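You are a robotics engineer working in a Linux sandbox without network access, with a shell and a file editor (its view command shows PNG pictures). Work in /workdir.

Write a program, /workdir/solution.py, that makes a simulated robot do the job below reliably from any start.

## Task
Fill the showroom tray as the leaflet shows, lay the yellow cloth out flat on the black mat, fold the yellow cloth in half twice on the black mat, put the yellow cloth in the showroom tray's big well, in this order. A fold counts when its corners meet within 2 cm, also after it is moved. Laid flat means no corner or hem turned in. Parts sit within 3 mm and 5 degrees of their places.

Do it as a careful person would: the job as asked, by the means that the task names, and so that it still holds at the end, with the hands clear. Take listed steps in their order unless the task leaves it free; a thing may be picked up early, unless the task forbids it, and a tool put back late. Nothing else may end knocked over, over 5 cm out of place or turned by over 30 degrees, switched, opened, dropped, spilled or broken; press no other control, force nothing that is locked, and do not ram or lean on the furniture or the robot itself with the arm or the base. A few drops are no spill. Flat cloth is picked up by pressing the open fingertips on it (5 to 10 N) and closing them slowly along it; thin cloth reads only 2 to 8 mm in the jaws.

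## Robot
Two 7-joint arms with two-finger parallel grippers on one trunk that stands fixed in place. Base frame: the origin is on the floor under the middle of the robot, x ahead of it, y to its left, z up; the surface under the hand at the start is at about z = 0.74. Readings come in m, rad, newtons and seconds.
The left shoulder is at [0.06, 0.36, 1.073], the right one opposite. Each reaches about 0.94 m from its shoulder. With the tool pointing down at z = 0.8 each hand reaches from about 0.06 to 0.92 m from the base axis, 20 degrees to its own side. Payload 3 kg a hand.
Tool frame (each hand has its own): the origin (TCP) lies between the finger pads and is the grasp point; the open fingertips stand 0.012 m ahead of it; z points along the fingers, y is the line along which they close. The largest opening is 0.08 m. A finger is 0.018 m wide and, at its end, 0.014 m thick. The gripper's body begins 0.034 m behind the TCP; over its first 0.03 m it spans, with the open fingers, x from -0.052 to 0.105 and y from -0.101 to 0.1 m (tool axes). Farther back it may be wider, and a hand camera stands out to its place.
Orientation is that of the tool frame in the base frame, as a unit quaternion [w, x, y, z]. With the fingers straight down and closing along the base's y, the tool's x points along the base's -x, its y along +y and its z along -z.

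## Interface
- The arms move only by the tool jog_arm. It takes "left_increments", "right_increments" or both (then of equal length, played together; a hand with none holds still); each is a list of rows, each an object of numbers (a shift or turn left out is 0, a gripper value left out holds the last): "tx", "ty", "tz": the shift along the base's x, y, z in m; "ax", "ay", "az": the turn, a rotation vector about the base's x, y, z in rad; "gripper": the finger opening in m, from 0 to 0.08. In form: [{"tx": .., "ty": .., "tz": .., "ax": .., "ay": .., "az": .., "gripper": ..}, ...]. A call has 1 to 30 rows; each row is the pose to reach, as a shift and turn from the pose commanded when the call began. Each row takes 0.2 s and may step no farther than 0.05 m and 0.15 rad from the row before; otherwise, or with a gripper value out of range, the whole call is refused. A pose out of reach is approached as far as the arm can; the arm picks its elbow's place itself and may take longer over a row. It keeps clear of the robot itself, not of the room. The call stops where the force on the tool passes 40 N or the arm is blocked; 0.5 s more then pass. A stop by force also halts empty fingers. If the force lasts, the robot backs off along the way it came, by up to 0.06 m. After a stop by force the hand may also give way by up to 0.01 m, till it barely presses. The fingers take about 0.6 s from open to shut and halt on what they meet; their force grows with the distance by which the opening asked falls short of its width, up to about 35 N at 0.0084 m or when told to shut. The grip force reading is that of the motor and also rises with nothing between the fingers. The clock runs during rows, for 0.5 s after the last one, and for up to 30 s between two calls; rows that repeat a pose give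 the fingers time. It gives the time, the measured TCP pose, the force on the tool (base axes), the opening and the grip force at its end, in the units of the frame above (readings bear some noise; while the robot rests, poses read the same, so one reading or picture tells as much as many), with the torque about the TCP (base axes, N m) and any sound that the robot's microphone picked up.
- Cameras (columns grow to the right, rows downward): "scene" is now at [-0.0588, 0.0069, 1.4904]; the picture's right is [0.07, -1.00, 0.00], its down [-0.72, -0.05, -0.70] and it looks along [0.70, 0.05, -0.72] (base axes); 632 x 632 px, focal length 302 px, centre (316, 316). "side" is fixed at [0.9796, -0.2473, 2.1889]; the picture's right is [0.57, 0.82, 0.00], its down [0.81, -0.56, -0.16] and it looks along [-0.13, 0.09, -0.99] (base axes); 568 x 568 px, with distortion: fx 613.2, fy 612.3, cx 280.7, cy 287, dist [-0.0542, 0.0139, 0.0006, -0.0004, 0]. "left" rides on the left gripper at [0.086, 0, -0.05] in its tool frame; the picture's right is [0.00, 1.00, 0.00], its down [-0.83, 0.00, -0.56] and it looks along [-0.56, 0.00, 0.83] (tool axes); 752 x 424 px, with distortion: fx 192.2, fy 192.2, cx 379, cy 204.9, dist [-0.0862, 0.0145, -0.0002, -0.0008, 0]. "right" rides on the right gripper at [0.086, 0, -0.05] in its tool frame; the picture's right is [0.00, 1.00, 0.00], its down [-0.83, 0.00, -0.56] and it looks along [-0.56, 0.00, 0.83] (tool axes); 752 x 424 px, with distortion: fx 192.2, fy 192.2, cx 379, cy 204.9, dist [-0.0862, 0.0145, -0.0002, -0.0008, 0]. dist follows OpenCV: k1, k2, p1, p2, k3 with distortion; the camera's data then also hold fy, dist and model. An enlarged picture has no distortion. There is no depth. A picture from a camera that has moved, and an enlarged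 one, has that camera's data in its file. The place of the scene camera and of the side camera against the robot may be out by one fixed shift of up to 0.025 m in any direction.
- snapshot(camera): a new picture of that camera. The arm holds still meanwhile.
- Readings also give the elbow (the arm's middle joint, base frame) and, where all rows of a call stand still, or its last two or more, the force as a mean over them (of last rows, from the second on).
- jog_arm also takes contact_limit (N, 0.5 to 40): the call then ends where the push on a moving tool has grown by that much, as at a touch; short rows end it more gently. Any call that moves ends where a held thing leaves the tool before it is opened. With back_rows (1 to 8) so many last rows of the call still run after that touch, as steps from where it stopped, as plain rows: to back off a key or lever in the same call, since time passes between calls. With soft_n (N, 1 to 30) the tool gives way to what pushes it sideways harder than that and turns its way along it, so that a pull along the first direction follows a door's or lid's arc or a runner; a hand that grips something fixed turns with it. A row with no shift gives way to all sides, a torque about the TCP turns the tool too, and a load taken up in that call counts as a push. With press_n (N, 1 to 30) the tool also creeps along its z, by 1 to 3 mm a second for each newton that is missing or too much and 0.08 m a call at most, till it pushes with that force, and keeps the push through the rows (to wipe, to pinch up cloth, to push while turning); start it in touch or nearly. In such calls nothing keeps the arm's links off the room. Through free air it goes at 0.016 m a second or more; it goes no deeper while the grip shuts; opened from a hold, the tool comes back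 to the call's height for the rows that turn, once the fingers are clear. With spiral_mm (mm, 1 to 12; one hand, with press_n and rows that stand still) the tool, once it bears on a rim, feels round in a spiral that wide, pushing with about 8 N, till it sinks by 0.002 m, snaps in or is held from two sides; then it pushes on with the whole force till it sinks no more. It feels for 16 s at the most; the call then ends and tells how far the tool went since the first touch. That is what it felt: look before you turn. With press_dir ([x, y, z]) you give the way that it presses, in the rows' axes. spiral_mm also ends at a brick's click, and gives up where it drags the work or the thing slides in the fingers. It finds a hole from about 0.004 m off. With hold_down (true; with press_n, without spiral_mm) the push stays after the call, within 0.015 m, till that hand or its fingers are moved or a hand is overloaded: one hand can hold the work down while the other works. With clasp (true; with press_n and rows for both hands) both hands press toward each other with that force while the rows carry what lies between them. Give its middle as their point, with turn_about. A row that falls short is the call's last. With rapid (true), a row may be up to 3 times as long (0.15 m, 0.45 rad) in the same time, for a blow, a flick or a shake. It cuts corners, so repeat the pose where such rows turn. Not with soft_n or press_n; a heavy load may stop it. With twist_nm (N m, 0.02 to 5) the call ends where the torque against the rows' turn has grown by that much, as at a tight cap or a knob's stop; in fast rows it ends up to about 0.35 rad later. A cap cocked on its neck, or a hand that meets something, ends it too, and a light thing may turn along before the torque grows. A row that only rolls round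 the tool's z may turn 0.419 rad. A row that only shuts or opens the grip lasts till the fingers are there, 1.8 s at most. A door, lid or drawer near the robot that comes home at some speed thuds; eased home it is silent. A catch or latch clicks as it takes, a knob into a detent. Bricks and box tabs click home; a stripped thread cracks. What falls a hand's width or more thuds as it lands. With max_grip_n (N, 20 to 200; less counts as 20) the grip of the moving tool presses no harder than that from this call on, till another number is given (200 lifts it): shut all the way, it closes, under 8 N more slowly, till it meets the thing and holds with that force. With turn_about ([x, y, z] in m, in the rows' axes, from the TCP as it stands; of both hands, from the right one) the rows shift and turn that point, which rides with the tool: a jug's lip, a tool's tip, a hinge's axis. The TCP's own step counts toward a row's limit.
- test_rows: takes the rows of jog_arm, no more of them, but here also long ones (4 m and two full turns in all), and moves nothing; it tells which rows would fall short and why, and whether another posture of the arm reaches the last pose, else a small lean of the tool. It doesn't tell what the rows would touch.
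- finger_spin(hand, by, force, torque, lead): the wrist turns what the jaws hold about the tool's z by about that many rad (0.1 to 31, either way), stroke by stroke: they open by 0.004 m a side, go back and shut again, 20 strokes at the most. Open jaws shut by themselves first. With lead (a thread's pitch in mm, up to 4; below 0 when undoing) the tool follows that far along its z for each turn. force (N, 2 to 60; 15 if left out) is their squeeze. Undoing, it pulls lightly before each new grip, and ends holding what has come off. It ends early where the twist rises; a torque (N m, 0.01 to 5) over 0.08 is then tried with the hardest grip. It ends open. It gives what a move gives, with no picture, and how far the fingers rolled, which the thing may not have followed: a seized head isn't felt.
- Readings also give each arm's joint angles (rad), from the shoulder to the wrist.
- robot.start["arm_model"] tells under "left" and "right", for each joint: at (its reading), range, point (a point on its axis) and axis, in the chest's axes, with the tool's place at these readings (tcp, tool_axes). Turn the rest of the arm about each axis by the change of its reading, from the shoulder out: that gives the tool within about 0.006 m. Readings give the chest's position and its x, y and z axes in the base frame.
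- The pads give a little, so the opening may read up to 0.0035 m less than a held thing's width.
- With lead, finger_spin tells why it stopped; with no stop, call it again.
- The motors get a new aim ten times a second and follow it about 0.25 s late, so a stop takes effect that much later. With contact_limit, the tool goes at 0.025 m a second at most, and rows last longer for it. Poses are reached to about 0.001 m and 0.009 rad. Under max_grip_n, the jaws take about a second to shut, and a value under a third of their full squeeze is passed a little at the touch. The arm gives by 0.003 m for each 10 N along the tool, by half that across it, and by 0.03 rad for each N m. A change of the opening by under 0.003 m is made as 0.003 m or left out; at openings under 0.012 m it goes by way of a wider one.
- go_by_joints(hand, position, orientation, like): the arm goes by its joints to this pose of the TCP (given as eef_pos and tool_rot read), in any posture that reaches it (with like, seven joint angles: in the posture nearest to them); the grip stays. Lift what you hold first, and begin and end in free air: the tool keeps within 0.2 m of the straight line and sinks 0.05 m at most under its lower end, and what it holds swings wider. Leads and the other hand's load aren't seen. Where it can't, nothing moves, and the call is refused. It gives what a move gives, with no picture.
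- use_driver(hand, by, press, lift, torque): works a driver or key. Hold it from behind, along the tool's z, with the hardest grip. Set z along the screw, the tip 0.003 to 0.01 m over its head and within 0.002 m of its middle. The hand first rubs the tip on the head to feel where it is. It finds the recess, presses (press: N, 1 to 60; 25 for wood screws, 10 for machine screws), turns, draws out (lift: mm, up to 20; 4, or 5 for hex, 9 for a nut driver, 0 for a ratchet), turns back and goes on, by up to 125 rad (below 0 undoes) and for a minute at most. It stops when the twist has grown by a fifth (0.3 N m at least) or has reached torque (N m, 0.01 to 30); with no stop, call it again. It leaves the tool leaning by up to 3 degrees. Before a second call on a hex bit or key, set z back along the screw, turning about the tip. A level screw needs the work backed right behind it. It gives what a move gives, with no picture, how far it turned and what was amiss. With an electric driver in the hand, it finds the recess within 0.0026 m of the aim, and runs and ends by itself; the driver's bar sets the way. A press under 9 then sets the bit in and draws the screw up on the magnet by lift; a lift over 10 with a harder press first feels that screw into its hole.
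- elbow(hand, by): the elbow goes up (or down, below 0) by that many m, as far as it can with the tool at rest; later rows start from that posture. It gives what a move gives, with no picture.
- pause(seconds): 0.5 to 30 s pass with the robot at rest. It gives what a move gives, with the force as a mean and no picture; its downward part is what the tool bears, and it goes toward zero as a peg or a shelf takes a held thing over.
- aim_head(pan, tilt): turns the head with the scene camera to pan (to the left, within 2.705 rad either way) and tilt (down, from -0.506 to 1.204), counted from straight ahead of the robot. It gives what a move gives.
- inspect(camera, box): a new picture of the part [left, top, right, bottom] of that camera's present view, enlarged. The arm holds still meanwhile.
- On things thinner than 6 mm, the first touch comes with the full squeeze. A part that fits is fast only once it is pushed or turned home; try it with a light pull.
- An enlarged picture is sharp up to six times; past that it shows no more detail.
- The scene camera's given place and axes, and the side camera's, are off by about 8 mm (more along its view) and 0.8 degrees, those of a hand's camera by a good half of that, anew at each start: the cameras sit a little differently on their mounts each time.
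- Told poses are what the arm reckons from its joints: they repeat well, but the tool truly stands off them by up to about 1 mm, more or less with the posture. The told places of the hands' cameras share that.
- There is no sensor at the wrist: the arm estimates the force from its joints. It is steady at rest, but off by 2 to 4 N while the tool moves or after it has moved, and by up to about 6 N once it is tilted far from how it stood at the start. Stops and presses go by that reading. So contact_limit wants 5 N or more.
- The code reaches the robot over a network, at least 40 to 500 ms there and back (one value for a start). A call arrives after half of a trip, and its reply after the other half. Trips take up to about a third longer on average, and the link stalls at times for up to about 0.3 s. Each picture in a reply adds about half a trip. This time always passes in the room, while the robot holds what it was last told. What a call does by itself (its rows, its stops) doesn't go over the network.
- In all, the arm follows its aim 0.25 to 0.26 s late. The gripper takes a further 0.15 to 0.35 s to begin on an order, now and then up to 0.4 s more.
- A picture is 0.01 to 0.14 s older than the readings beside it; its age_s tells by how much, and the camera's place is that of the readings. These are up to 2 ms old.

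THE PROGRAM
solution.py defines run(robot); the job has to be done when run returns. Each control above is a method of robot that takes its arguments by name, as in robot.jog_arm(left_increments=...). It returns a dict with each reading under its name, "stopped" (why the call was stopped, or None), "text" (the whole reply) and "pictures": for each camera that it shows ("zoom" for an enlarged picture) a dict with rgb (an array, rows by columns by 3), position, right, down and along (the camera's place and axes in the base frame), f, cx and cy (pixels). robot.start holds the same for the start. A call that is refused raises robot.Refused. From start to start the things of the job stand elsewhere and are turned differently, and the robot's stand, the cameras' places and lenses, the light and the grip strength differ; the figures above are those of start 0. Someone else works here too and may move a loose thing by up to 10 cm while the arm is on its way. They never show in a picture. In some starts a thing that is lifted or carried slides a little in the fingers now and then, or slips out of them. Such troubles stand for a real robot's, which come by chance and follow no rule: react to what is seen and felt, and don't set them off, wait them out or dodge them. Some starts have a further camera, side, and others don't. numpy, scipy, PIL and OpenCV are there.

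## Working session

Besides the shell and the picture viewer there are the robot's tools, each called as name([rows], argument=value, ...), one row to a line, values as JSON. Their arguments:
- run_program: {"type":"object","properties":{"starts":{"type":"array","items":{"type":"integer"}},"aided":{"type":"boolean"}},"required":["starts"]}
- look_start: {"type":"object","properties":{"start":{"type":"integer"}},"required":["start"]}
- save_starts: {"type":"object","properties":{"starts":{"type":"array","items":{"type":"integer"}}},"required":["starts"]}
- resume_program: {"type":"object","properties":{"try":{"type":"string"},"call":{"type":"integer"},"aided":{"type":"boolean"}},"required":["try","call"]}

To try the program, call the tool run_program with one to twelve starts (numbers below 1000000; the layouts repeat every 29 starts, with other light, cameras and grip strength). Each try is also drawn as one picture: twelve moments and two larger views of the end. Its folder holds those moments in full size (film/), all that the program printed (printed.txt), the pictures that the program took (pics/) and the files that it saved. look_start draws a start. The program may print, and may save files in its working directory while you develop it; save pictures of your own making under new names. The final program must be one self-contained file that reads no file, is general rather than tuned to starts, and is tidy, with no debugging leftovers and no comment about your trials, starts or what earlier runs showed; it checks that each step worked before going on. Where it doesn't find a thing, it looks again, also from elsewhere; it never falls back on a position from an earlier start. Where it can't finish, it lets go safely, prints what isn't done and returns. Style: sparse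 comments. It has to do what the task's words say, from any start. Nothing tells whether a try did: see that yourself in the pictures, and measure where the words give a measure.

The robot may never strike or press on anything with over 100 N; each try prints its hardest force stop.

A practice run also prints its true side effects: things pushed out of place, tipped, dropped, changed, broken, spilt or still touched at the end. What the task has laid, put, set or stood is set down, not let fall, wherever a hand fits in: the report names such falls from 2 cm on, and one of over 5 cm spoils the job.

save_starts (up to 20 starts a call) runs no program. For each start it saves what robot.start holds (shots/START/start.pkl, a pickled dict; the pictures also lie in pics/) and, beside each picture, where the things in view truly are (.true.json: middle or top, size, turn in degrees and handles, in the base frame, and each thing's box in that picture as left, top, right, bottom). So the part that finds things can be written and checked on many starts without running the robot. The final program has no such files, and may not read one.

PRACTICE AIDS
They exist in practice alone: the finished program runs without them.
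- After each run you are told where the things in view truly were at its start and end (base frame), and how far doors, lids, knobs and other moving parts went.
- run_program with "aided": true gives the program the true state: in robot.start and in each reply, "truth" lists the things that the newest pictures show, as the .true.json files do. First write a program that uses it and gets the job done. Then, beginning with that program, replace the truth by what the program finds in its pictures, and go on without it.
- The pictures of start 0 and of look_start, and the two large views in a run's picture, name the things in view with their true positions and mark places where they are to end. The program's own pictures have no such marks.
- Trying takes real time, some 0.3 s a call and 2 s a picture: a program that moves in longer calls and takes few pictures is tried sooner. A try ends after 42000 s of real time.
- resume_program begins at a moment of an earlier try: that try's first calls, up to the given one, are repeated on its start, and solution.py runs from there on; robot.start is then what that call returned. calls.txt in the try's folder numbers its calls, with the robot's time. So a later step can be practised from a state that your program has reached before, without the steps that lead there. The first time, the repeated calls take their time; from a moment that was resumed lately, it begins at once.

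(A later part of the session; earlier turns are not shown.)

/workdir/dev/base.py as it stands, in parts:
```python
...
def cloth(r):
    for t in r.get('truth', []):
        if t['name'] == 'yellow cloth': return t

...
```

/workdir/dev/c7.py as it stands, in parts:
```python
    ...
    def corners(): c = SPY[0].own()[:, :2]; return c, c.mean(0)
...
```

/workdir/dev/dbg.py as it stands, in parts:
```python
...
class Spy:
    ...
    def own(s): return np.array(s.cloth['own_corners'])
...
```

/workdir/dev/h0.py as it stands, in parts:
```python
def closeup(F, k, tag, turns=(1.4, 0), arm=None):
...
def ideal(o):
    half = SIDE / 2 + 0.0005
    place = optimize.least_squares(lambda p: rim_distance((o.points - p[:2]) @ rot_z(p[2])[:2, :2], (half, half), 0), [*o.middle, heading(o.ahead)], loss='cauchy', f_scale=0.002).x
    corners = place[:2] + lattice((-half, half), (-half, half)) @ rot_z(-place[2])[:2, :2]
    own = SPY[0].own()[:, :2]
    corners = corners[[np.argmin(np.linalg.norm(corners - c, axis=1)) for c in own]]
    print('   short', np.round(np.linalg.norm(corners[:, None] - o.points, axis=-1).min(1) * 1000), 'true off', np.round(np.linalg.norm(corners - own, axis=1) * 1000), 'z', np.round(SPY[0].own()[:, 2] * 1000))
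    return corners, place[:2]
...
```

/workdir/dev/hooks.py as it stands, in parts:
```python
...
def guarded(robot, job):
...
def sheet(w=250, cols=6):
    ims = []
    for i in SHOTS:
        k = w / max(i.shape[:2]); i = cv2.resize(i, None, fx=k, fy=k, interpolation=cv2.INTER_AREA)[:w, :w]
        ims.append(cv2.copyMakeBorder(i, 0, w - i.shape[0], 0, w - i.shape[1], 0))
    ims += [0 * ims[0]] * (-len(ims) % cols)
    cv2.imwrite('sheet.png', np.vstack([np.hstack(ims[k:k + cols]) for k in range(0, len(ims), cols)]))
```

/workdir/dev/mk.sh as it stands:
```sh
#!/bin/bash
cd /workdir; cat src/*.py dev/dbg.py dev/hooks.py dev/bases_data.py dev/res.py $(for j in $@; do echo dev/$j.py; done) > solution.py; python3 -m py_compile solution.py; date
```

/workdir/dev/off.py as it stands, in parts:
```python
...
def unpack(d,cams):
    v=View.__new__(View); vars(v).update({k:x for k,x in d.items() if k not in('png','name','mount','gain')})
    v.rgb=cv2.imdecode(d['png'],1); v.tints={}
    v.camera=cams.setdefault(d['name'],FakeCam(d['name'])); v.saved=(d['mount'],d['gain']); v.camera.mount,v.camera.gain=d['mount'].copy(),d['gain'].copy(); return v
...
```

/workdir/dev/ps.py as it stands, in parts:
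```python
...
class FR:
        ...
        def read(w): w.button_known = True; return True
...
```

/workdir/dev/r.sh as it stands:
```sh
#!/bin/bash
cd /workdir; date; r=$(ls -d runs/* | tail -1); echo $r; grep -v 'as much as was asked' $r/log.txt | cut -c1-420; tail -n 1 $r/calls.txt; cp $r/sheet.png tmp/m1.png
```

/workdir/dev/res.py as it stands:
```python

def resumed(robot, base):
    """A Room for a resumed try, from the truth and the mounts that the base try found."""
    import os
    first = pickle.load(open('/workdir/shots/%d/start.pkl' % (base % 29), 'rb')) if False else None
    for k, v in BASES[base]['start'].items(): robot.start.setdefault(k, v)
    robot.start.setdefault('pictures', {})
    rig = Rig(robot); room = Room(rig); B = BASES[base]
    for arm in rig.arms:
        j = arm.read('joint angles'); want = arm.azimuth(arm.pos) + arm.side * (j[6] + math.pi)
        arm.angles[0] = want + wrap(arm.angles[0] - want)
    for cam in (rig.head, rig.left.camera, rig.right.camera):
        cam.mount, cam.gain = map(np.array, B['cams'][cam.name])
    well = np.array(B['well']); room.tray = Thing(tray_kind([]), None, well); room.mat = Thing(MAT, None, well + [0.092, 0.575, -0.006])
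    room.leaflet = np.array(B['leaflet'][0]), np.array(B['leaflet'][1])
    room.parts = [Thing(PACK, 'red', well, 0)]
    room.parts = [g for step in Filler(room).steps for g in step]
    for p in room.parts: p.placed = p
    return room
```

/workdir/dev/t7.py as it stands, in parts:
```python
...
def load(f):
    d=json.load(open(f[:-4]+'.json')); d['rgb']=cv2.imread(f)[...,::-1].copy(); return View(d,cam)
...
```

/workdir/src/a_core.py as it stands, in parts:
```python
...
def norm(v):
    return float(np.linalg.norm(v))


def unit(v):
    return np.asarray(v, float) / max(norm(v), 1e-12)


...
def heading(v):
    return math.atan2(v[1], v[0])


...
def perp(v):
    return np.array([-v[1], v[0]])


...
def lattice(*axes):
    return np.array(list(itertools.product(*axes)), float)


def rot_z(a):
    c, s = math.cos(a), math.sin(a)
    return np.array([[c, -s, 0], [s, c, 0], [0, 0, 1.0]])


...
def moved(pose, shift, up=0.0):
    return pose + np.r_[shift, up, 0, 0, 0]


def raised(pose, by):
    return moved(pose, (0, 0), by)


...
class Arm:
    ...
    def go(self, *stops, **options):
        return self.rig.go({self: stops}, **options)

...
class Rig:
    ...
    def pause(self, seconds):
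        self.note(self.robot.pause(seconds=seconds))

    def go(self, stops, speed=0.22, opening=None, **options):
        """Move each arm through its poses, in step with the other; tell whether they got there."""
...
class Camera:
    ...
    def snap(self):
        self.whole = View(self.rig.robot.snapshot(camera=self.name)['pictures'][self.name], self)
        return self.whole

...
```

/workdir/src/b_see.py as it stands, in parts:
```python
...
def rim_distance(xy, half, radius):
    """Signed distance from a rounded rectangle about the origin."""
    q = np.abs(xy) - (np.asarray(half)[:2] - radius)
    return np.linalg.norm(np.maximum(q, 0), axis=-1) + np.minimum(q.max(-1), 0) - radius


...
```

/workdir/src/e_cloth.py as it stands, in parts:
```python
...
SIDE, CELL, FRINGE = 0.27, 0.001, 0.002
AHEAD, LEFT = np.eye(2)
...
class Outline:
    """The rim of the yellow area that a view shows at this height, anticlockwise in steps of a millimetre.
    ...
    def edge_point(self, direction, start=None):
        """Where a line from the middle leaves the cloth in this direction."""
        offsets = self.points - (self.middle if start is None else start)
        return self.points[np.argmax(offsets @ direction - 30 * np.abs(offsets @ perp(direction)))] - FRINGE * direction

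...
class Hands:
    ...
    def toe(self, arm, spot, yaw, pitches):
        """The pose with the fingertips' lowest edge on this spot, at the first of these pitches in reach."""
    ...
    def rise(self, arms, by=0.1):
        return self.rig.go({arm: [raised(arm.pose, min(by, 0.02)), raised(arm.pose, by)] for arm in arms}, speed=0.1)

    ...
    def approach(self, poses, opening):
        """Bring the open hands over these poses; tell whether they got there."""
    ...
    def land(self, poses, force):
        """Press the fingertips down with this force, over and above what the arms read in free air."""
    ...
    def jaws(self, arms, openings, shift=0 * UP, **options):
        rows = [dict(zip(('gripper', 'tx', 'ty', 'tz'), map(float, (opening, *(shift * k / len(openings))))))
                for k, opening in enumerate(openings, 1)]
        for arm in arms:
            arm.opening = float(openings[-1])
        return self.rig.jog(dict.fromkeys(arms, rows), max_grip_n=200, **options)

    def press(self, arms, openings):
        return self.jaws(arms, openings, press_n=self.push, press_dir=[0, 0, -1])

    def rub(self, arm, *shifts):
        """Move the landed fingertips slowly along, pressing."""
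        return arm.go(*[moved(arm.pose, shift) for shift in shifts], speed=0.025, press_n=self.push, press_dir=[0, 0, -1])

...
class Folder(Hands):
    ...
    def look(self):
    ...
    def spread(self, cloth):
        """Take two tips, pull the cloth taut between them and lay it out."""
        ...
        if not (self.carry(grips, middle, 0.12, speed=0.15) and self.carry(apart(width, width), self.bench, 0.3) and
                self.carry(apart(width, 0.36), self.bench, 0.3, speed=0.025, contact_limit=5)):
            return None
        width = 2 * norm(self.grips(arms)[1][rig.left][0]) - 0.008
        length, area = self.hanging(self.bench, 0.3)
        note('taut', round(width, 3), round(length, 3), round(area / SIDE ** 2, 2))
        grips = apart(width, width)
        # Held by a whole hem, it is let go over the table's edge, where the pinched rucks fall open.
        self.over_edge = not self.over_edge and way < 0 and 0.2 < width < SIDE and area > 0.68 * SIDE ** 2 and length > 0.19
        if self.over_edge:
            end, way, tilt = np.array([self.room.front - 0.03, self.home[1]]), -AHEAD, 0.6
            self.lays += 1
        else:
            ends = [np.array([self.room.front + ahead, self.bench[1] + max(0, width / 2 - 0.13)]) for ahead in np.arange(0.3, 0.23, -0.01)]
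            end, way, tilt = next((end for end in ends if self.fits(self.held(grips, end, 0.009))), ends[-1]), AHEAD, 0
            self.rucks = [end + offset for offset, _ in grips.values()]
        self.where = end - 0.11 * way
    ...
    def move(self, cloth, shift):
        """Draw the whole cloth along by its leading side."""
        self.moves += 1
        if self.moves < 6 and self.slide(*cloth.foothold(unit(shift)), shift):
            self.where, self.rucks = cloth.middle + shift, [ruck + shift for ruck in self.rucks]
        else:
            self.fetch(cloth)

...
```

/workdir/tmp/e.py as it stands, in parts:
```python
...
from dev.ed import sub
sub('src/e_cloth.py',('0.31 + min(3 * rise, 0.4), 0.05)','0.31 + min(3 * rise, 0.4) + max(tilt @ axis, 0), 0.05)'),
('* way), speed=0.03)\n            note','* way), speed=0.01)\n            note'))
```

View /workdir/tmp/m1.png

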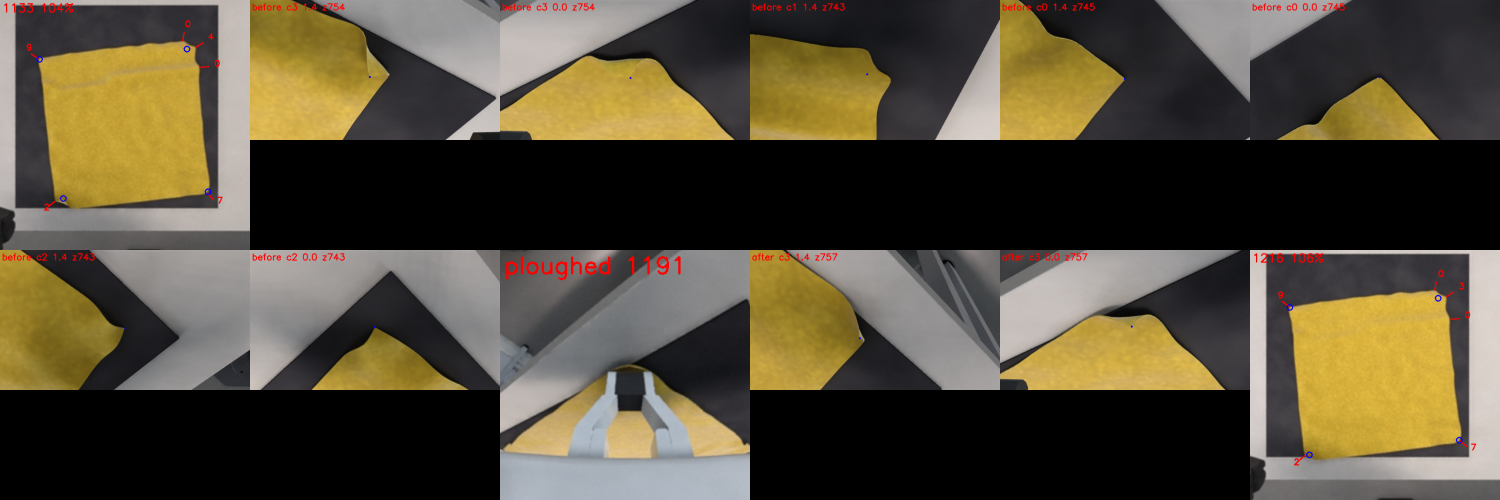

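```bash
cd /workdir && cat > dev/h1.py <<'E'

def peek(F, tag, arm):
    arm.camera.snap(); print('%.0f' % SPY[0].t, tag, np.round(SPY[0].own() * 1000).astype(int).tolist(), SPY[0].cloth['top_z'])
def job(robot):
    room = resumed(robot, 193); F = Folder(room); F.where = np.array([0.697, 0.176]); arm = F.rig.left
    o = F.look(); corners, mid = ideal(o); corner = corners[3]; out = unit(corner - mid)
    pose = F.toe(arm, corner - 0.05 * out, heading(out), [0])
    F.approach({arm: pose}, 0.0)
    for wait in (0.5, 0.5, 10, 'rub'):
        arm.go(raised(pose, 0.03)); F.land({arm: pose}, 4)
        start = raised(arm.pose, 0.002)
        arm.go(start, *[moved(start, a * out, u) for a, u in ((0.01, 0), (0.028, 0.007), (0.042, 0.004))], speed=0.02)
        F.land({arm: moved(pose, 0.042 * out)}, 6); peek(F, 'pressed', arm)
        if wait == 'rub': F.rub(arm, 0.012 * out)
        else: F.press([arm], [0] * int(wait * 5 + 1)) if wait < 5 else [F.press([arm], [0] * 25) for _ in range(2)]
        F.rise([arm], 0.04); peek(F, 'wait %s' % wait, arm); F.rig.pause(3); peek(F, '  later', arm)
    F.jaws([arm], [0.08])
    closeup(F, 3, 'after', (1.4, 0.7, 0))
    o = F.look(); corners, mid = ideal(o); sheet(500, 3)
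    return 'done'
def run(robot): guarded(robot, job)
E
dev/mk.sh m_cloth tr h0 h1
```

```text
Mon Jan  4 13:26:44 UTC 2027
```

resume_program(try="113_start193", call=526, aided=true)

```text
start 193: the program ran to its end; ended at 1260 s after 73 calls; force stops 0; side effects: none; picture: runs/115_start193/film.png
truly, at the start (base frame, m): small cleaner bottle middle [0.609, -0.029, 0.78], turned 157.0 degrees; round watch charger middle [0.826, -0.169, 0.746], turned 31.0 degrees; green watch head middle [0.708, -0.24, 0.745], turned -86.0 degrees; green strap pack middle [0.754, -0.155, 0.772], turned -38.0 degrees; round watch charger middle [0.689, -0.085, 0.746], turned -61.0 degrees; purple watch head middle [0.626, -0.103, 0.745], turned -92.0 degrees; purple strap pack middle [0.689, -0.153, 0.772], turned 107.0 degrees; round watch charger middle [0.552, -0.104, 0.746], turned 155.0 degrees; orange watch head middle [0.571, -0.171, 0.745], turned -92.0 degrees; orange strap pack middle [0.873, -0.111, 0.772], turned -171.0 degrees; round watch charger middle [0.816, -0.237, 0.746], turned 160.0 degrees; red watch head middle [0.648, -0.214, 0.745], turned 173.0 degrees; red strap pack middle [0.802, -0.061, 0.772], turned -152.0 degrees; yellow cloth middle [0.71, 0.222, 0.761], its own corners [[0.738, 0.298, 0.743], [0.691, 0.224, 0.743], [0.661, 0.117, 0.743], [0.657, 0.27, 0.743]], 27% lying open; black mat top [0.73, 0.19, 0.742], turned -90.0 degrees; showroom tray's big well top [0.638, -0.385, 0.748], turned -90.0 degrees
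truly, at the end (base frame, m): small cleaner bottle middle [0.847, -0.525, 0.788], turned 157.0 degrees; round watch charger middle [0.848, -0.475, 0.754], turned -132.0 degrees; green watch head middle [0.77, -0.332, 0.753], turned -90.0 degrees; green strap pack middle [0.573, -0.52, 0.78], turned -90.0 degrees; round watch charger middle [0.848, -0.425, 0.754], turned -60.0 degrees; purple watch head middle [0.77, -0.394, 0.753], turned -90.0 degrees; purple strap pack middle [0.618, -0.521, 0.78], turned 90.0 degrees; round watch charger middle [0.848, -0.325, 0.754], turned 155.0 degrees; orange watch head middle [0.77, -0.455, 0.753], turned -90.0 degrees; orange strap pack middle [0.662, -0.521, 0.78], turned 90.0 degrees; round watch charger middle [0.848, -0.375, 0.754], turned -170.0 degrees; red watch head middle [0.771, -0.518, 0.753], turned -90.0 degrees; red strap pack middle [0.706, -0.521, 0.78], turned 90.0 degrees; yellow cloth middle [0.687, 0.184, 0.743], its own corners [[0.804, 0.335, 0.745], [0.823, 0.073, 0.743], [0.573, 0.033, 0.743], [0.544, 0.299, 0.757]], 99% lying open; black mat top [0.73, 0.19, 0.742], turned -90.0 degrees; showroom tray's big well top [0.638, -0.385, 0.748], turned -90.0 degrees
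done
```

```bash
cd /workdir && dev/r.sh
```

```text
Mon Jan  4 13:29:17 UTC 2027
runs/115_start193
1134 LOOK f0 104% at [697 176] sides [258 276 257 269] diag [381 368] dent 0 bulge 14 short 12 | open 0.97 gaps [261 254 256 249 377 342] top 0.754
   short [ 0.  8.  5. 12.] true off [ 5. 19.  6. 23.] z [745. 743. 743. 754.]
1153 pressed [[813, 326, 745], [831, 66, 743], [580, 29, 743], [549, 295, 742]] 0.751
1157 wait 0.5 [[813, 326, 745], [831, 66, 743], [580, 29, 743], [559, 290, 757]] 0.757
1161   later [[813, 326, 745], [831, 66, 743], [580, 29, 743], [559, 290, 757]] 0.757
1174 pressed [[814, 326, 745], [831, 66, 743], [580, 29, 743], [548, 295, 742]] 0.751
1177 wait 0.5 [[814, 326, 745], [831, 66, 743], [580, 29, 743], [558, 289, 757]] 0.757
1182   later [[814, 326, 745], [831, 66, 743], [580, 29, 743], [558, 289, 757]] 0.757
1198 pressed [[814, 326, 745], [831, 66, 743], [580, 29, 743], [546, 295, 742]] 0.75
1212 wait 10 [[814, 326, 745], [831, 66, 743], [580, 29, 743], [556, 290, 757]] 0.757
1216   later [[814, 326, 745], [831, 66, 743], [580, 29, 743], [556, 290, 757]] 0.757
1229 pressed [[812, 328, 745], [830, 67, 743], [580, 28, 743], [543, 298, 742]] 0.75
1232 wait rub [[804, 335, 745], [823, 73, 743], [573, 33, 743], [544, 299, 757]] 0.757
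1237   later [[804, 335, 745], [823, 73, 743], [573, 33, 743], [544, 299, 757]] 0.757
1250 after [[804, 335, 745], [823, 73, 743], [573, 33, 743], [544, 299, 757]]
1259 LOOK f0 106% at [687 183] sides [256 279 266 272] diag [384 375] dent 1 bulge 14 short 7 | open 0.99 gaps [263 253 268 263 380 359] top 0.757
   short [1. 5. 2. 7.] true off [ 3. 14.  9. 11.] z [745. 743. 743. 757.]
599 1259.3 s inspect
```

View /workdir/tmp/m1.png

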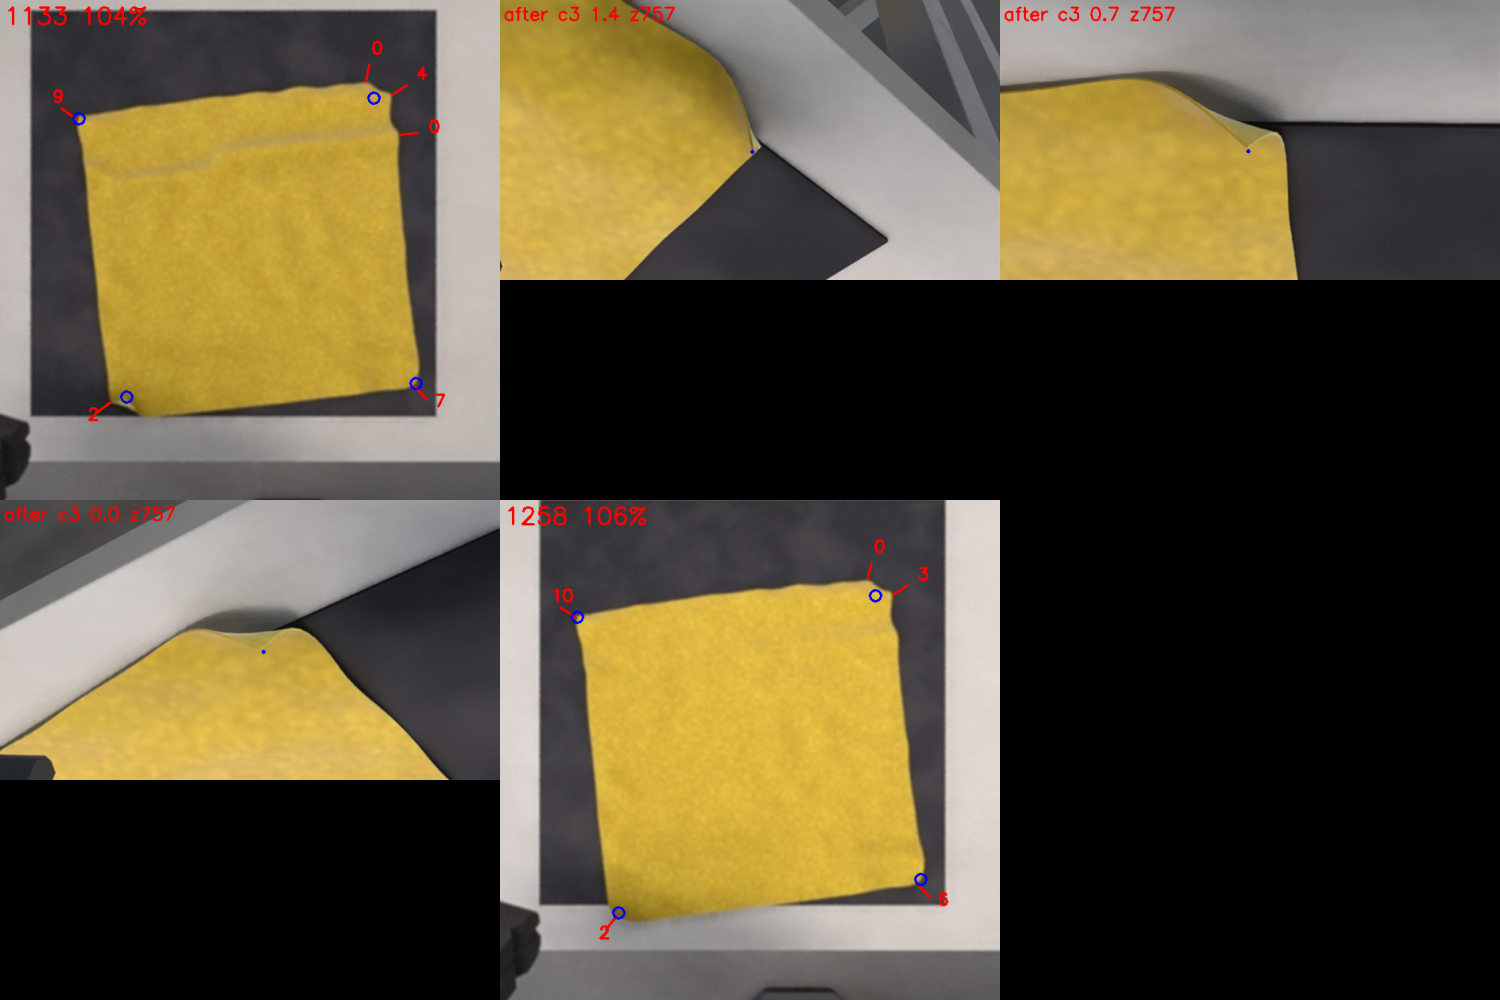

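```bash
cd /workdir && cat > dev/ears.py <<'E'
exec(open('/workdir/dev/off.py').read())
for d in sorted(glob.glob('/workdir/runs/*')):
    run = os.path.basename(d)
    if int(run[:3]) < int(sys.argv[1]) or int(run[:3]) > int(sys.argv[2]) or not os.path.exists(d + '/views.pkl') or not os.path.exists(d + '/log.txt'): continue
    log = open(d + '/log.txt').read()
    if 'LOOK f0 ' not in log or 'taut' not in log: continue
    raw = pickle.load(open(d + '/views.pkl', 'rb')); cams = {}; out = []
    ev = [(float(l.split()[0]), 'S' if 'taut' in l else 'F' if ' fetch l' in l or ' fetch r' in l else '|') for l in log.split('\n') if 'taut' in l or ' fetch l' in l or ' fetch r' in l or '> fold_again' in l]
    for tag, dd in raw:
        if 'view_of' not in tag: continue
        c = [x for x in dd['things'] or [] if 'cloth' in x['name']]
        if not c or c[0]['lies_open'] < 0.93: continue
        t = float(tag.split('@')[1])
        if t > 3000: continue
        v = unpack(dd, cams); own = np.array(c[0]['own_corners']); o = Outline(v, 0.744, own[:, :2].mean(0)); half = SIDE / 2 + 0.0005
        if own[:, 2].min() < 0.735: continue
        place = optimize.least_squares(lambda p: rim_distance((o.points - p[:2]) @ rot_z(p[2])[:2, :2], (half, half), 0), [*o.middle, heading(o.ahead)], loss='cauchy', f_scale=0.002).x
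        corners = place[:2] + lattice((-half, half), (-half, half)) @ rot_z(-place[2])[:2, :2]
        off = [np.linalg.norm(corners - c[:2], axis=1).min() * 1000 for c in own]
        ev.append((t, ' %d[%s] ' % (t, ' '.join('%.0f%s' % (x, '^' if c[2] > 0.749 else '') for x, c in zip(off, own)))))
    print(run, ''.join(e for _, e in sorted(ev)), flush=True)
E
python3 dev/ears.py 78 113
```

```text
082_start145 SS 638[1 4 6 6] |
082_start147 SFSSS 989[7 6^ 4 3]  1008[2 4^ 3 5] |FSFSS 1507[2 18^ 5 5] SS 1623[1^ 7 6 5]  1643[4^ 4 7 5]  1668[2^ 3 5 5]  1682[3^ 6 5 6]  1706[4^ 6 4 6] FSSSS
082_start148 SS 740[5 7 4 6]  759[4 6 8 6] |SSSSSSSS 1397[8 3 4 10] |
082_start150 SS 745[4 3 3 5]  765[5 4 1 4] |
082_start151 SSSS 887[3 14 2 4]  910[8 15 4 3] |
082_start152 SS 701[1 3 3 9] |
082_start155 SFSS 944[6^ 9 3^ 3]  963[5^ 7 2^ 2]  988[2^ 6 2^ 3] |SSFSSSS 1666[3 3 4^ 5]  1692[1 3 7^ 5] |SS 2031[7 2 2 15^]  2056[10 3 1 13^] SS
082_start156 SSSSSSS 1087[36^ 5 2 47] SSSS 1315[4^ 8 4 46] SSS 1509[5 8^ 6 39^] SS 1630[7^ 6 2 9] |SS 1939[6^ 6 4 6] |
088_start157 SSS 689[2 5 3 4] |FSFSS 1286[2 5 9^ 2] |FSSSS 1781[11^ 1 5 38]  1802[12^ 2 7 9] SS 1912[4 6 1 29^] SS
088_start158 SS 616[6 9 3 9] SS 725[1 6 4 5]  744[5 6 3 6] |SSSSSSS 1311[21 28^ 3 4^] SSS 1468[6 7 2 2]  1485[5 5 3 5] |FS
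088_start159 SSS 636[1 3 3 2]  654[1 0 6 4] |
088_start160 SSSSS 935[0 1 4 5]  961[3 2 0 5] |FSS 1390[3 3 3 1]  1417[3 4 0 3] |
088_start161 SS 614[2 2 2 8] |
088_start163 SSS 1025[12 3 6 5] S 1106[4 2 5 4] |
088_start164 SSFSSS 924[2 8 4^ 4] |
097_start165 SSFSSFSS 1084[4 7 5 19]  1110[3 7 2 18] S 1216[0 4 5 9] |
097_start166 SS 639[1 6 2 8] |SSSS 1077[2 1 4 6] |
097_start167 SSSS 676[1 4 8 6] SS 789[6 5 1^ 2] |
097_start168 SSS 765[2 5 1 8]  789[0 5 1 7] |
097_start169 SS 688[1 6 1 7] SS 804[2 4 4 4] |
097_start170 SS 674[3 4 5 4]  691[4 6 6 2] |
097_start171 SS 761[4 10^ 3 8] SS 896[4 8 4 3]  916[2 6 3 3] |
097_start172 SS 574[6 4 2 9] |FSS 892[4 4 4 5]  910[6 4 4 6] |FS 1306[7 16^ 6 7] SS 1425[13^ 7 7 8] |
101_start173 SS 678[1 6 4 9]  697[3 3 5 11]  731[7 1 5 3]  753[3 2 3 3] |FSSS 1195[4 15^ 3 3]  1213[9 18^ 2 1] |FSS 1620[4 3^ 8 6] |FSS 2040[4 12^ 4 5]  2059[8 15 3 4] |FSSS 2510[5 29 3 18^] SS 2634[3 14 6^ 18]  2657[4 15 8^ 17] S 2779[3 6^ 7^ 18] |
101_start174 SSS 804[4 17 5 3] SS 916[4 5 5^ 8] |FSS 1321[12 6 5^ 19^] |FSSSS 1883[10^ 7 5^ 11^] |
101_start175 SSFSSFSS 1017[4^ 9 0 8] SS 1138[4 5 3 6]  1158[3 6 4 3] |FFSS 1628[1 1 3 67]  1652[2 2 5 48] S 1763[1 2 4 18]  1789[2 2 5 14]  1828[9 0 13 7] S 1902[1 2 4 5] |
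101_start176 SSSSS 1117[3 9 3 5]  1137[3 4 3 4]  1166[3 20 3 4] S 1272[3 5 4 5]  1294[3 1 4 5]  1323[1 14 2 3] SSSS 1664[4^ 11 1^ 12^]  1692[8^ 9 2 13^] SS 1817[0 5^ 1^ 3] |FSSFSS 2458[10 12^ 2 12] SSFSSSS 2956[1 17 5 5^] S|
101_start177 SSS 750[5^ 7 3 4] |FSSS 1344[7 3 1 2]  1364[3 4 2 1] |FSSS 1891[1^ 5^ 8 10] |FSS 2323[5^ 5 3 2] |
101_start178 SSS 916[4 13 3 4] |FSSFS 1432[6 1 3^ 5] |FSS 1829[4 25 3 4] |FSSFSSFSSSS 2832[3^ 11^ 2 6]  2851[2^ 9^ 4 7] |SSFSSFSSSSS|
101_start180 SSSS 851[43 4 1 8] SS 992[2 5 4 2]  1012[6 5 1 3] |FSSFSSFSS 1833[7 7 7 15] SS 2017[2 2 3 4] |
106_start179 SS 613[5 11 1 2]  631[4 9 5 2] |FSSSSSSSSSS 1514[6 17^ 6 10] |
106_start181 SS 637[2 5 0 7] |
106_start182 SSSSSS 864[9^ 4 3 15^] SS 994[4 7 3 18] SS 1120[4^ 7 4 19^] SS 1242[6 7 4 21] SS 1350[4 5 5 17^] SS 1477[6 7 4 14] |
106_start183 SS 828[3 5 3 9] SS 966[8 8 4 3] |
106_start184 SS 802[3 6 3 4]  821[4 2 6 5]  849[4 2 1 4] S 1056[2 1 1 5]  1084[6 4 2 5] |
106_start186 SSSS 980[2 4 7 19^] SS 1118[4 7 2^ 9] |
106_start187 SSS 713[5 5 1 5] |SSSSSS 1261[19 8 4 3] SS 1384[3^ 2 7 4] |
113_start188 SS 1445[1 8 5 3]  1467[6 8 4 2] SS 1614[6 9 4 1] |SSFSSS 2179[4 23^ 8 21] SS 2320[5 18 4 3] SSS 2548[1 18 3 3]  2580[1 17 3 4] SSSSSSSSSSS|SSSSSSSSS|
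113_start189 SSS 674[3 4 3 1]  692[3 3 5 1]  717[6 5 3 1] |
113_start190 SS 645[0 3 1 7] |SS 929[27 6 16^ 3] SS 1050[6 10 6 2] |SSSSS 1485[5^ 10 24 7] SS 1607[7 12^ 4 9] |SSFSS 2044[4^ 20 2 5]  2061[3^ 18 5 6] |FSSFSSSS 2781[45 21 2 8^] SS 2911[55^ 29 3^ 7] SSSSSSSSSSSSSSSSSSSSSSSSSSSSSSSSSSSSSSSS
113_start191 SSSSSS 1077[3 33^ 3 54^] SSS 1279[5 7 3 18] SS 1411[4 9^ 4 19] SS 1543[6 9 3 15] SS 1674[2 9^ 6 17] |
113_start193 SSFSSSSS 1132[5 19 6 23^] SS 1257[5 20 2 29] SS 1410[4 20 5 31] SSS 1668[7 21 5 19^] SS 1798[2 19 6 31] SSS 1984[7 19 1 23^] SSSS 2321[3 19 5 28] SS 2463[3 18 2 27^] SS 2605[6 18 1 30] SS 2741[4 21 4 21^] SS 2872[4 16 3 21] SSSSSSSSSSSS|
```

```bash
cd /workdir && sed -n 262,281p src/e_cloth.py; python3 - <<'E'
import sys; sys.path.insert(0,'.')
from dev.ed import sub
sub('src/e_cloth.py', ("0.2 < width < SIDE and area > 0.68 * SIDE ** 2 and length > 0.19", "0.18 < width < SIDE and area > 0.66 * SIDE ** 2 and length > 0.18"))
E
cat > dev/h2.py <<'E'

def job(robot):
    room = resumed(robot, 180); F = Folder(room)
    o = F.look(); corners, mid = ideal(o)
    for side, hem in ((17, 45), (32, 32), (38, 25), (17, 25)):
        near = sorted(corners, key=lambda c: c[0])[:2]; a, b = sorted(near, key=lambda c: -c[1]); line = unit(a - b)
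        spots = np.array([c + (-s * side * line - hem * perp(line)) / 1000 for c, s in ((a, 1), (b, -1))])
        F.pairs = lambda cloth: [(3, spots, -1.0)]; F.over_edge = False; F.areas = []
        print('VARIANT', side, hem)
        F.spread(o); o = F.look()
        F.move(o, max(0.06, F.home[0] + SIDE / 2 - o.edge_point(AHEAD)[0]) * AHEAD)
        o = F.look(); corners, mid = ideal(o)
    sheet(380, 4)
    return 'done'
def run(robot): guarded(robot, job)
E
dev/mk.sh m_cloth tr h0 h2
```

```text
        note('carry failed', self.rig.last['stopped'], *[arm.width for arm in grips])
        self.put_down(list(grips))
        return False

    def put_down(self, arms):
        """Feel the way down to the free part of the table with whatever is still held, and let go."""
        if any(map(self.holds, arms)):
            middle = self.grips(arms)[0]
            shift, drop = np.maximum(self.bench - middle, (-1, 0)), self.surface + 0.05 - min(arm.pos[2] for arm in arms)
            lift = (0.25 + drop) * (self.room.off_tray(middle) < 0.05)
            for step in (at(0 * shift, lift), at(shift + 0.04 * AHEAD, 0), at(-0.12 * AHEAD, drop - lift)):
                self.rig.go({arm: [arm.pose + np.r_[step, 0, 0, 0]] for arm in arms}, speed=0.05, contact_limit=12)
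        self.let_go(arms)

    def lay(self, grips, end, way, length, tilt):
        """Lay the hanging cloth out behind the hands, which go that way to the end."""
        return self.follow(grips, end, way, (-length - 0.04, length + 0.01, tilt), (0.03 - length, length - 0.025, tilt),
                           (-0.025, 0.022, tilt / 2), (0, 0.009, 0))

    def follow(self, grips, origin, way, *path):
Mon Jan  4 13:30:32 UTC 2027
```

resume_program(try="101_start180", call=396, aided=true)

```text
start 180: the program ran to its end; ended at 1182 s after 131 calls; force stops 0; side effects: none; picture: runs/116_start180/film.png
truly, at the start (base frame, m): small cleaner bottle middle [0.754, -0.111, 0.78], turned 4.0 degrees; round watch charger middle [0.56, -0.032, 0.746], turned 36.0 degrees; green watch head middle [0.697, -0.251, 0.745], turned -60.0 degrees; green strap pack middle [0.619, -0.041, 0.772], turned 58.0 degrees; round watch charger middle [0.71, -0.178, 0.746], turned 35.0 degrees; purple watch head middle [0.758, -0.251, 0.745], turned -84.0 degrees; purple strap pack middle [0.592, -0.173, 0.772], turned -26.0 degrees; round watch charger middle [0.846, -0.129, 0.746], turned -1.0 degrees; orange watch head middle [0.561, -0.233, 0.745], turned -67.0 degrees; orange strap pack middle [0.592, -0.116, 0.772], turned -109.0 degrees; round watch charger middle [0.74, -0.037, 0.746], turned 90.0 degrees; red watch head middle [0.902, -0.203, 0.745], turned -11.0 degrees; red strap pack middle [0.855, -0.043, 0.772], turned 50.0 degrees; yellow cloth middle [0.659, 0.204, 0.757], its own corners [[0.702, 0.307, 0.743], [0.677, 0.217, 0.742], [0.602, 0.062, 0.743], [0.58, 0.235, 0.747]], 28% lying open; black mat top [0.73, 0.19, 0.742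], turned -90.0 degrees; showroom tray's big well top [0.638, -0.385, 0.748], turned -90.0 degrees
truly, at the end (base frame, m): small cleaner bottle middle [0.847, -0.526, 0.788], turned 4.0 degrees; round watch charger middle [0.848, -0.424, 0.754], turned 20.0 degrees; green watch head middle [0.77, -0.332, 0.753], turned -89.0 degrees; green strap pack middle [0.574, -0.52, 0.78], turned 89.0 degrees; round watch charger middle [0.848, -0.326, 0.754], turned 34.0 degrees; purple watch head middle [0.77, -0.394, 0.753], turned -90.0 degrees; purple strap pack middle [0.618, -0.52, 0.78], turned -90.0 degrees; round watch charger middle [0.849, -0.476, 0.754], turned -76.0 degrees; orange watch head middle [0.771, -0.456, 0.753], turned -89.0 degrees; orange strap pack middle [0.662, -0.521, 0.78], turned -90.0 degrees; round watch charger middle [0.849, -0.374, 0.754], turned 75.0 degrees; red watch head middle [0.77, -0.518, 0.753], turned -89.0 degrees; red strap pack middle [0.706, -0.521, 0.78], turned 90.0 degrees; yellow cloth middle [0.701, 0.155, 0.744], its own corners [[0.832, 0.295, 0.746], [0.563, 0.285, 0.746], [0.566, 0.019, 0.743], [0.837, 0.024, 0.743]], 97% lying open; black mat top [0.73, 0.19, 0.742], turned -90.0 degrees; showroom tray's big well top [0.638, -0.385, 0.748], turned -90.0 degrees
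done
```

```bash
cd /workdir && dev/r.sh
```

```text
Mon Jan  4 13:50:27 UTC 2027
runs/116_start180
853 LOOK f0 101% at [699 158] sides [270 240 283 269] diag [375 377] dent 4 bulge 14 short 18 | open 0.94 gaps [262 267 270 221 346 374] top 0.758
   short [18.  1.  1.  7.] true off [43.  4.  1.  8.] z [743. 746. 743. 743.]
VARIANT 17 45
853  > spread
853   pair 3.0 [0.6067 0.2754] [0.6103 0.0385] -1.0 [ 0. -0.]
    pinched 0.002 0.0022 | 8:8.8/0.3,6.4/0.5
886   taut 0.242 0.228 0.8
914 LOOK f0 75% at [602 161] sides [194 270 192 268] diag [334 328] dent 7 bulge 8 short 70 | open 0.72 gaps [212 267 215 270 347 339] top 0.756
914  > move [0.134 0.   ]
938 LOOK f0 104% at [700 160] sides [270 270 277 267] diag [389 377] dent 8 bulge 6 short 4 | open 0.97 gaps [271 266 270 269 386 375] top 0.754
   short [2. 3. 1. 4.] true off [3. 6. 1. 4.] z [747. 746. 743. 743.]
VARIANT 32 32
938  > spread
938   pair 3.0 [0.5939 0.2622] [0.5971 0.0552] -1.0 [ 0. -0.]
    pinched 0.0022 0.002 | 4:6.4/0.1 8:7.9/0.1,6.0/0.2
975   taut 0.208 0.228 0.78
1002 LOOK f0 78% at [603 166] sides [207 261 200 268] diag [340 327] dent 2 bulge 11 short 68 | open 0.75 gaps [210 265 227 252 341 334] top 0.759
1002  > move [0.128 0.   ]
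1024 LOOK f0 104% at [700 165] sides [270 274 277 268] diag [390 380] dent 7 bulge 5 short 3 | open 0.97 gaps [271 266 271 272 386 377] top 0.754
   short [3. 2. 1. 2.] true off [3. 5. 1. 2.] z [748. 746. 743. 743.]
VARIANT 38 25
1024  > spread
1024   pair 3.0 [0.58   0.2537] [0.5946 0.0593] -1.0 [ 0. -0.]
   [1043.8] stopped in row 7 (left hand): the held thing left the tool; the commanded pose is now the measured one
    pinched 0.002 0.002 | 4:5.7/-0.1 8:7.8/0.1,6.4/0.4
1053   taut 0.197 0.24 0.83
1081 LOOK f0 80% at [607 156] sides [207 264 203 269] diag [337 336] dent 4 bulge 12 short 55 | open 0.76 gaps [216 269 223 266 346 346] top 0.757
1081  > move [0.121 0.   ]
1102 LOOK f0 103% at [700 156] sides [272 268 271 268] diag [384 380] dent 7 bulge 9 short 3 | open 0.96 gaps [266 267 271 269 381 378] top 0.756
   short [1. 1. 1. 3.] true off [4. 4. 1. 4.] z [744. 747. 743. 743.]
VARIANT 17 25
1102  > spread
1102   pair 3.0 [0.5862 0.2725] [0.5909 0.0356] -1.0 [ 0. -0.]
    pinched 0.002 0.002 | 4:4.3/0.2 8:6.1/-0.0,5.2/0.5 8:7.5/-0.0,7.0/0.4
1132   taut 0.24 0.236 0.83
1161 LOOK f0 81% at [609 157] sides [207 272 206 271] diag [344 338] dent 7 bulge 9 short 53 | open 0.76 gaps [218 268 222 272 351 345] top 0.756
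1161  > move [0.12 0.  ]
1182 LOOK f0 104% at [701 156] sides [270 272 274 268] diag [386 380] dent 9 bulge 8 short 3 | open 0.97 gaps [269 266 271 271 383 378] top 0.755
   short [3. 2. 1. 2.] true off [3. 5. 1. 3.] z [746. 746. 743. 743.]
527 1182.1 s inspect
```

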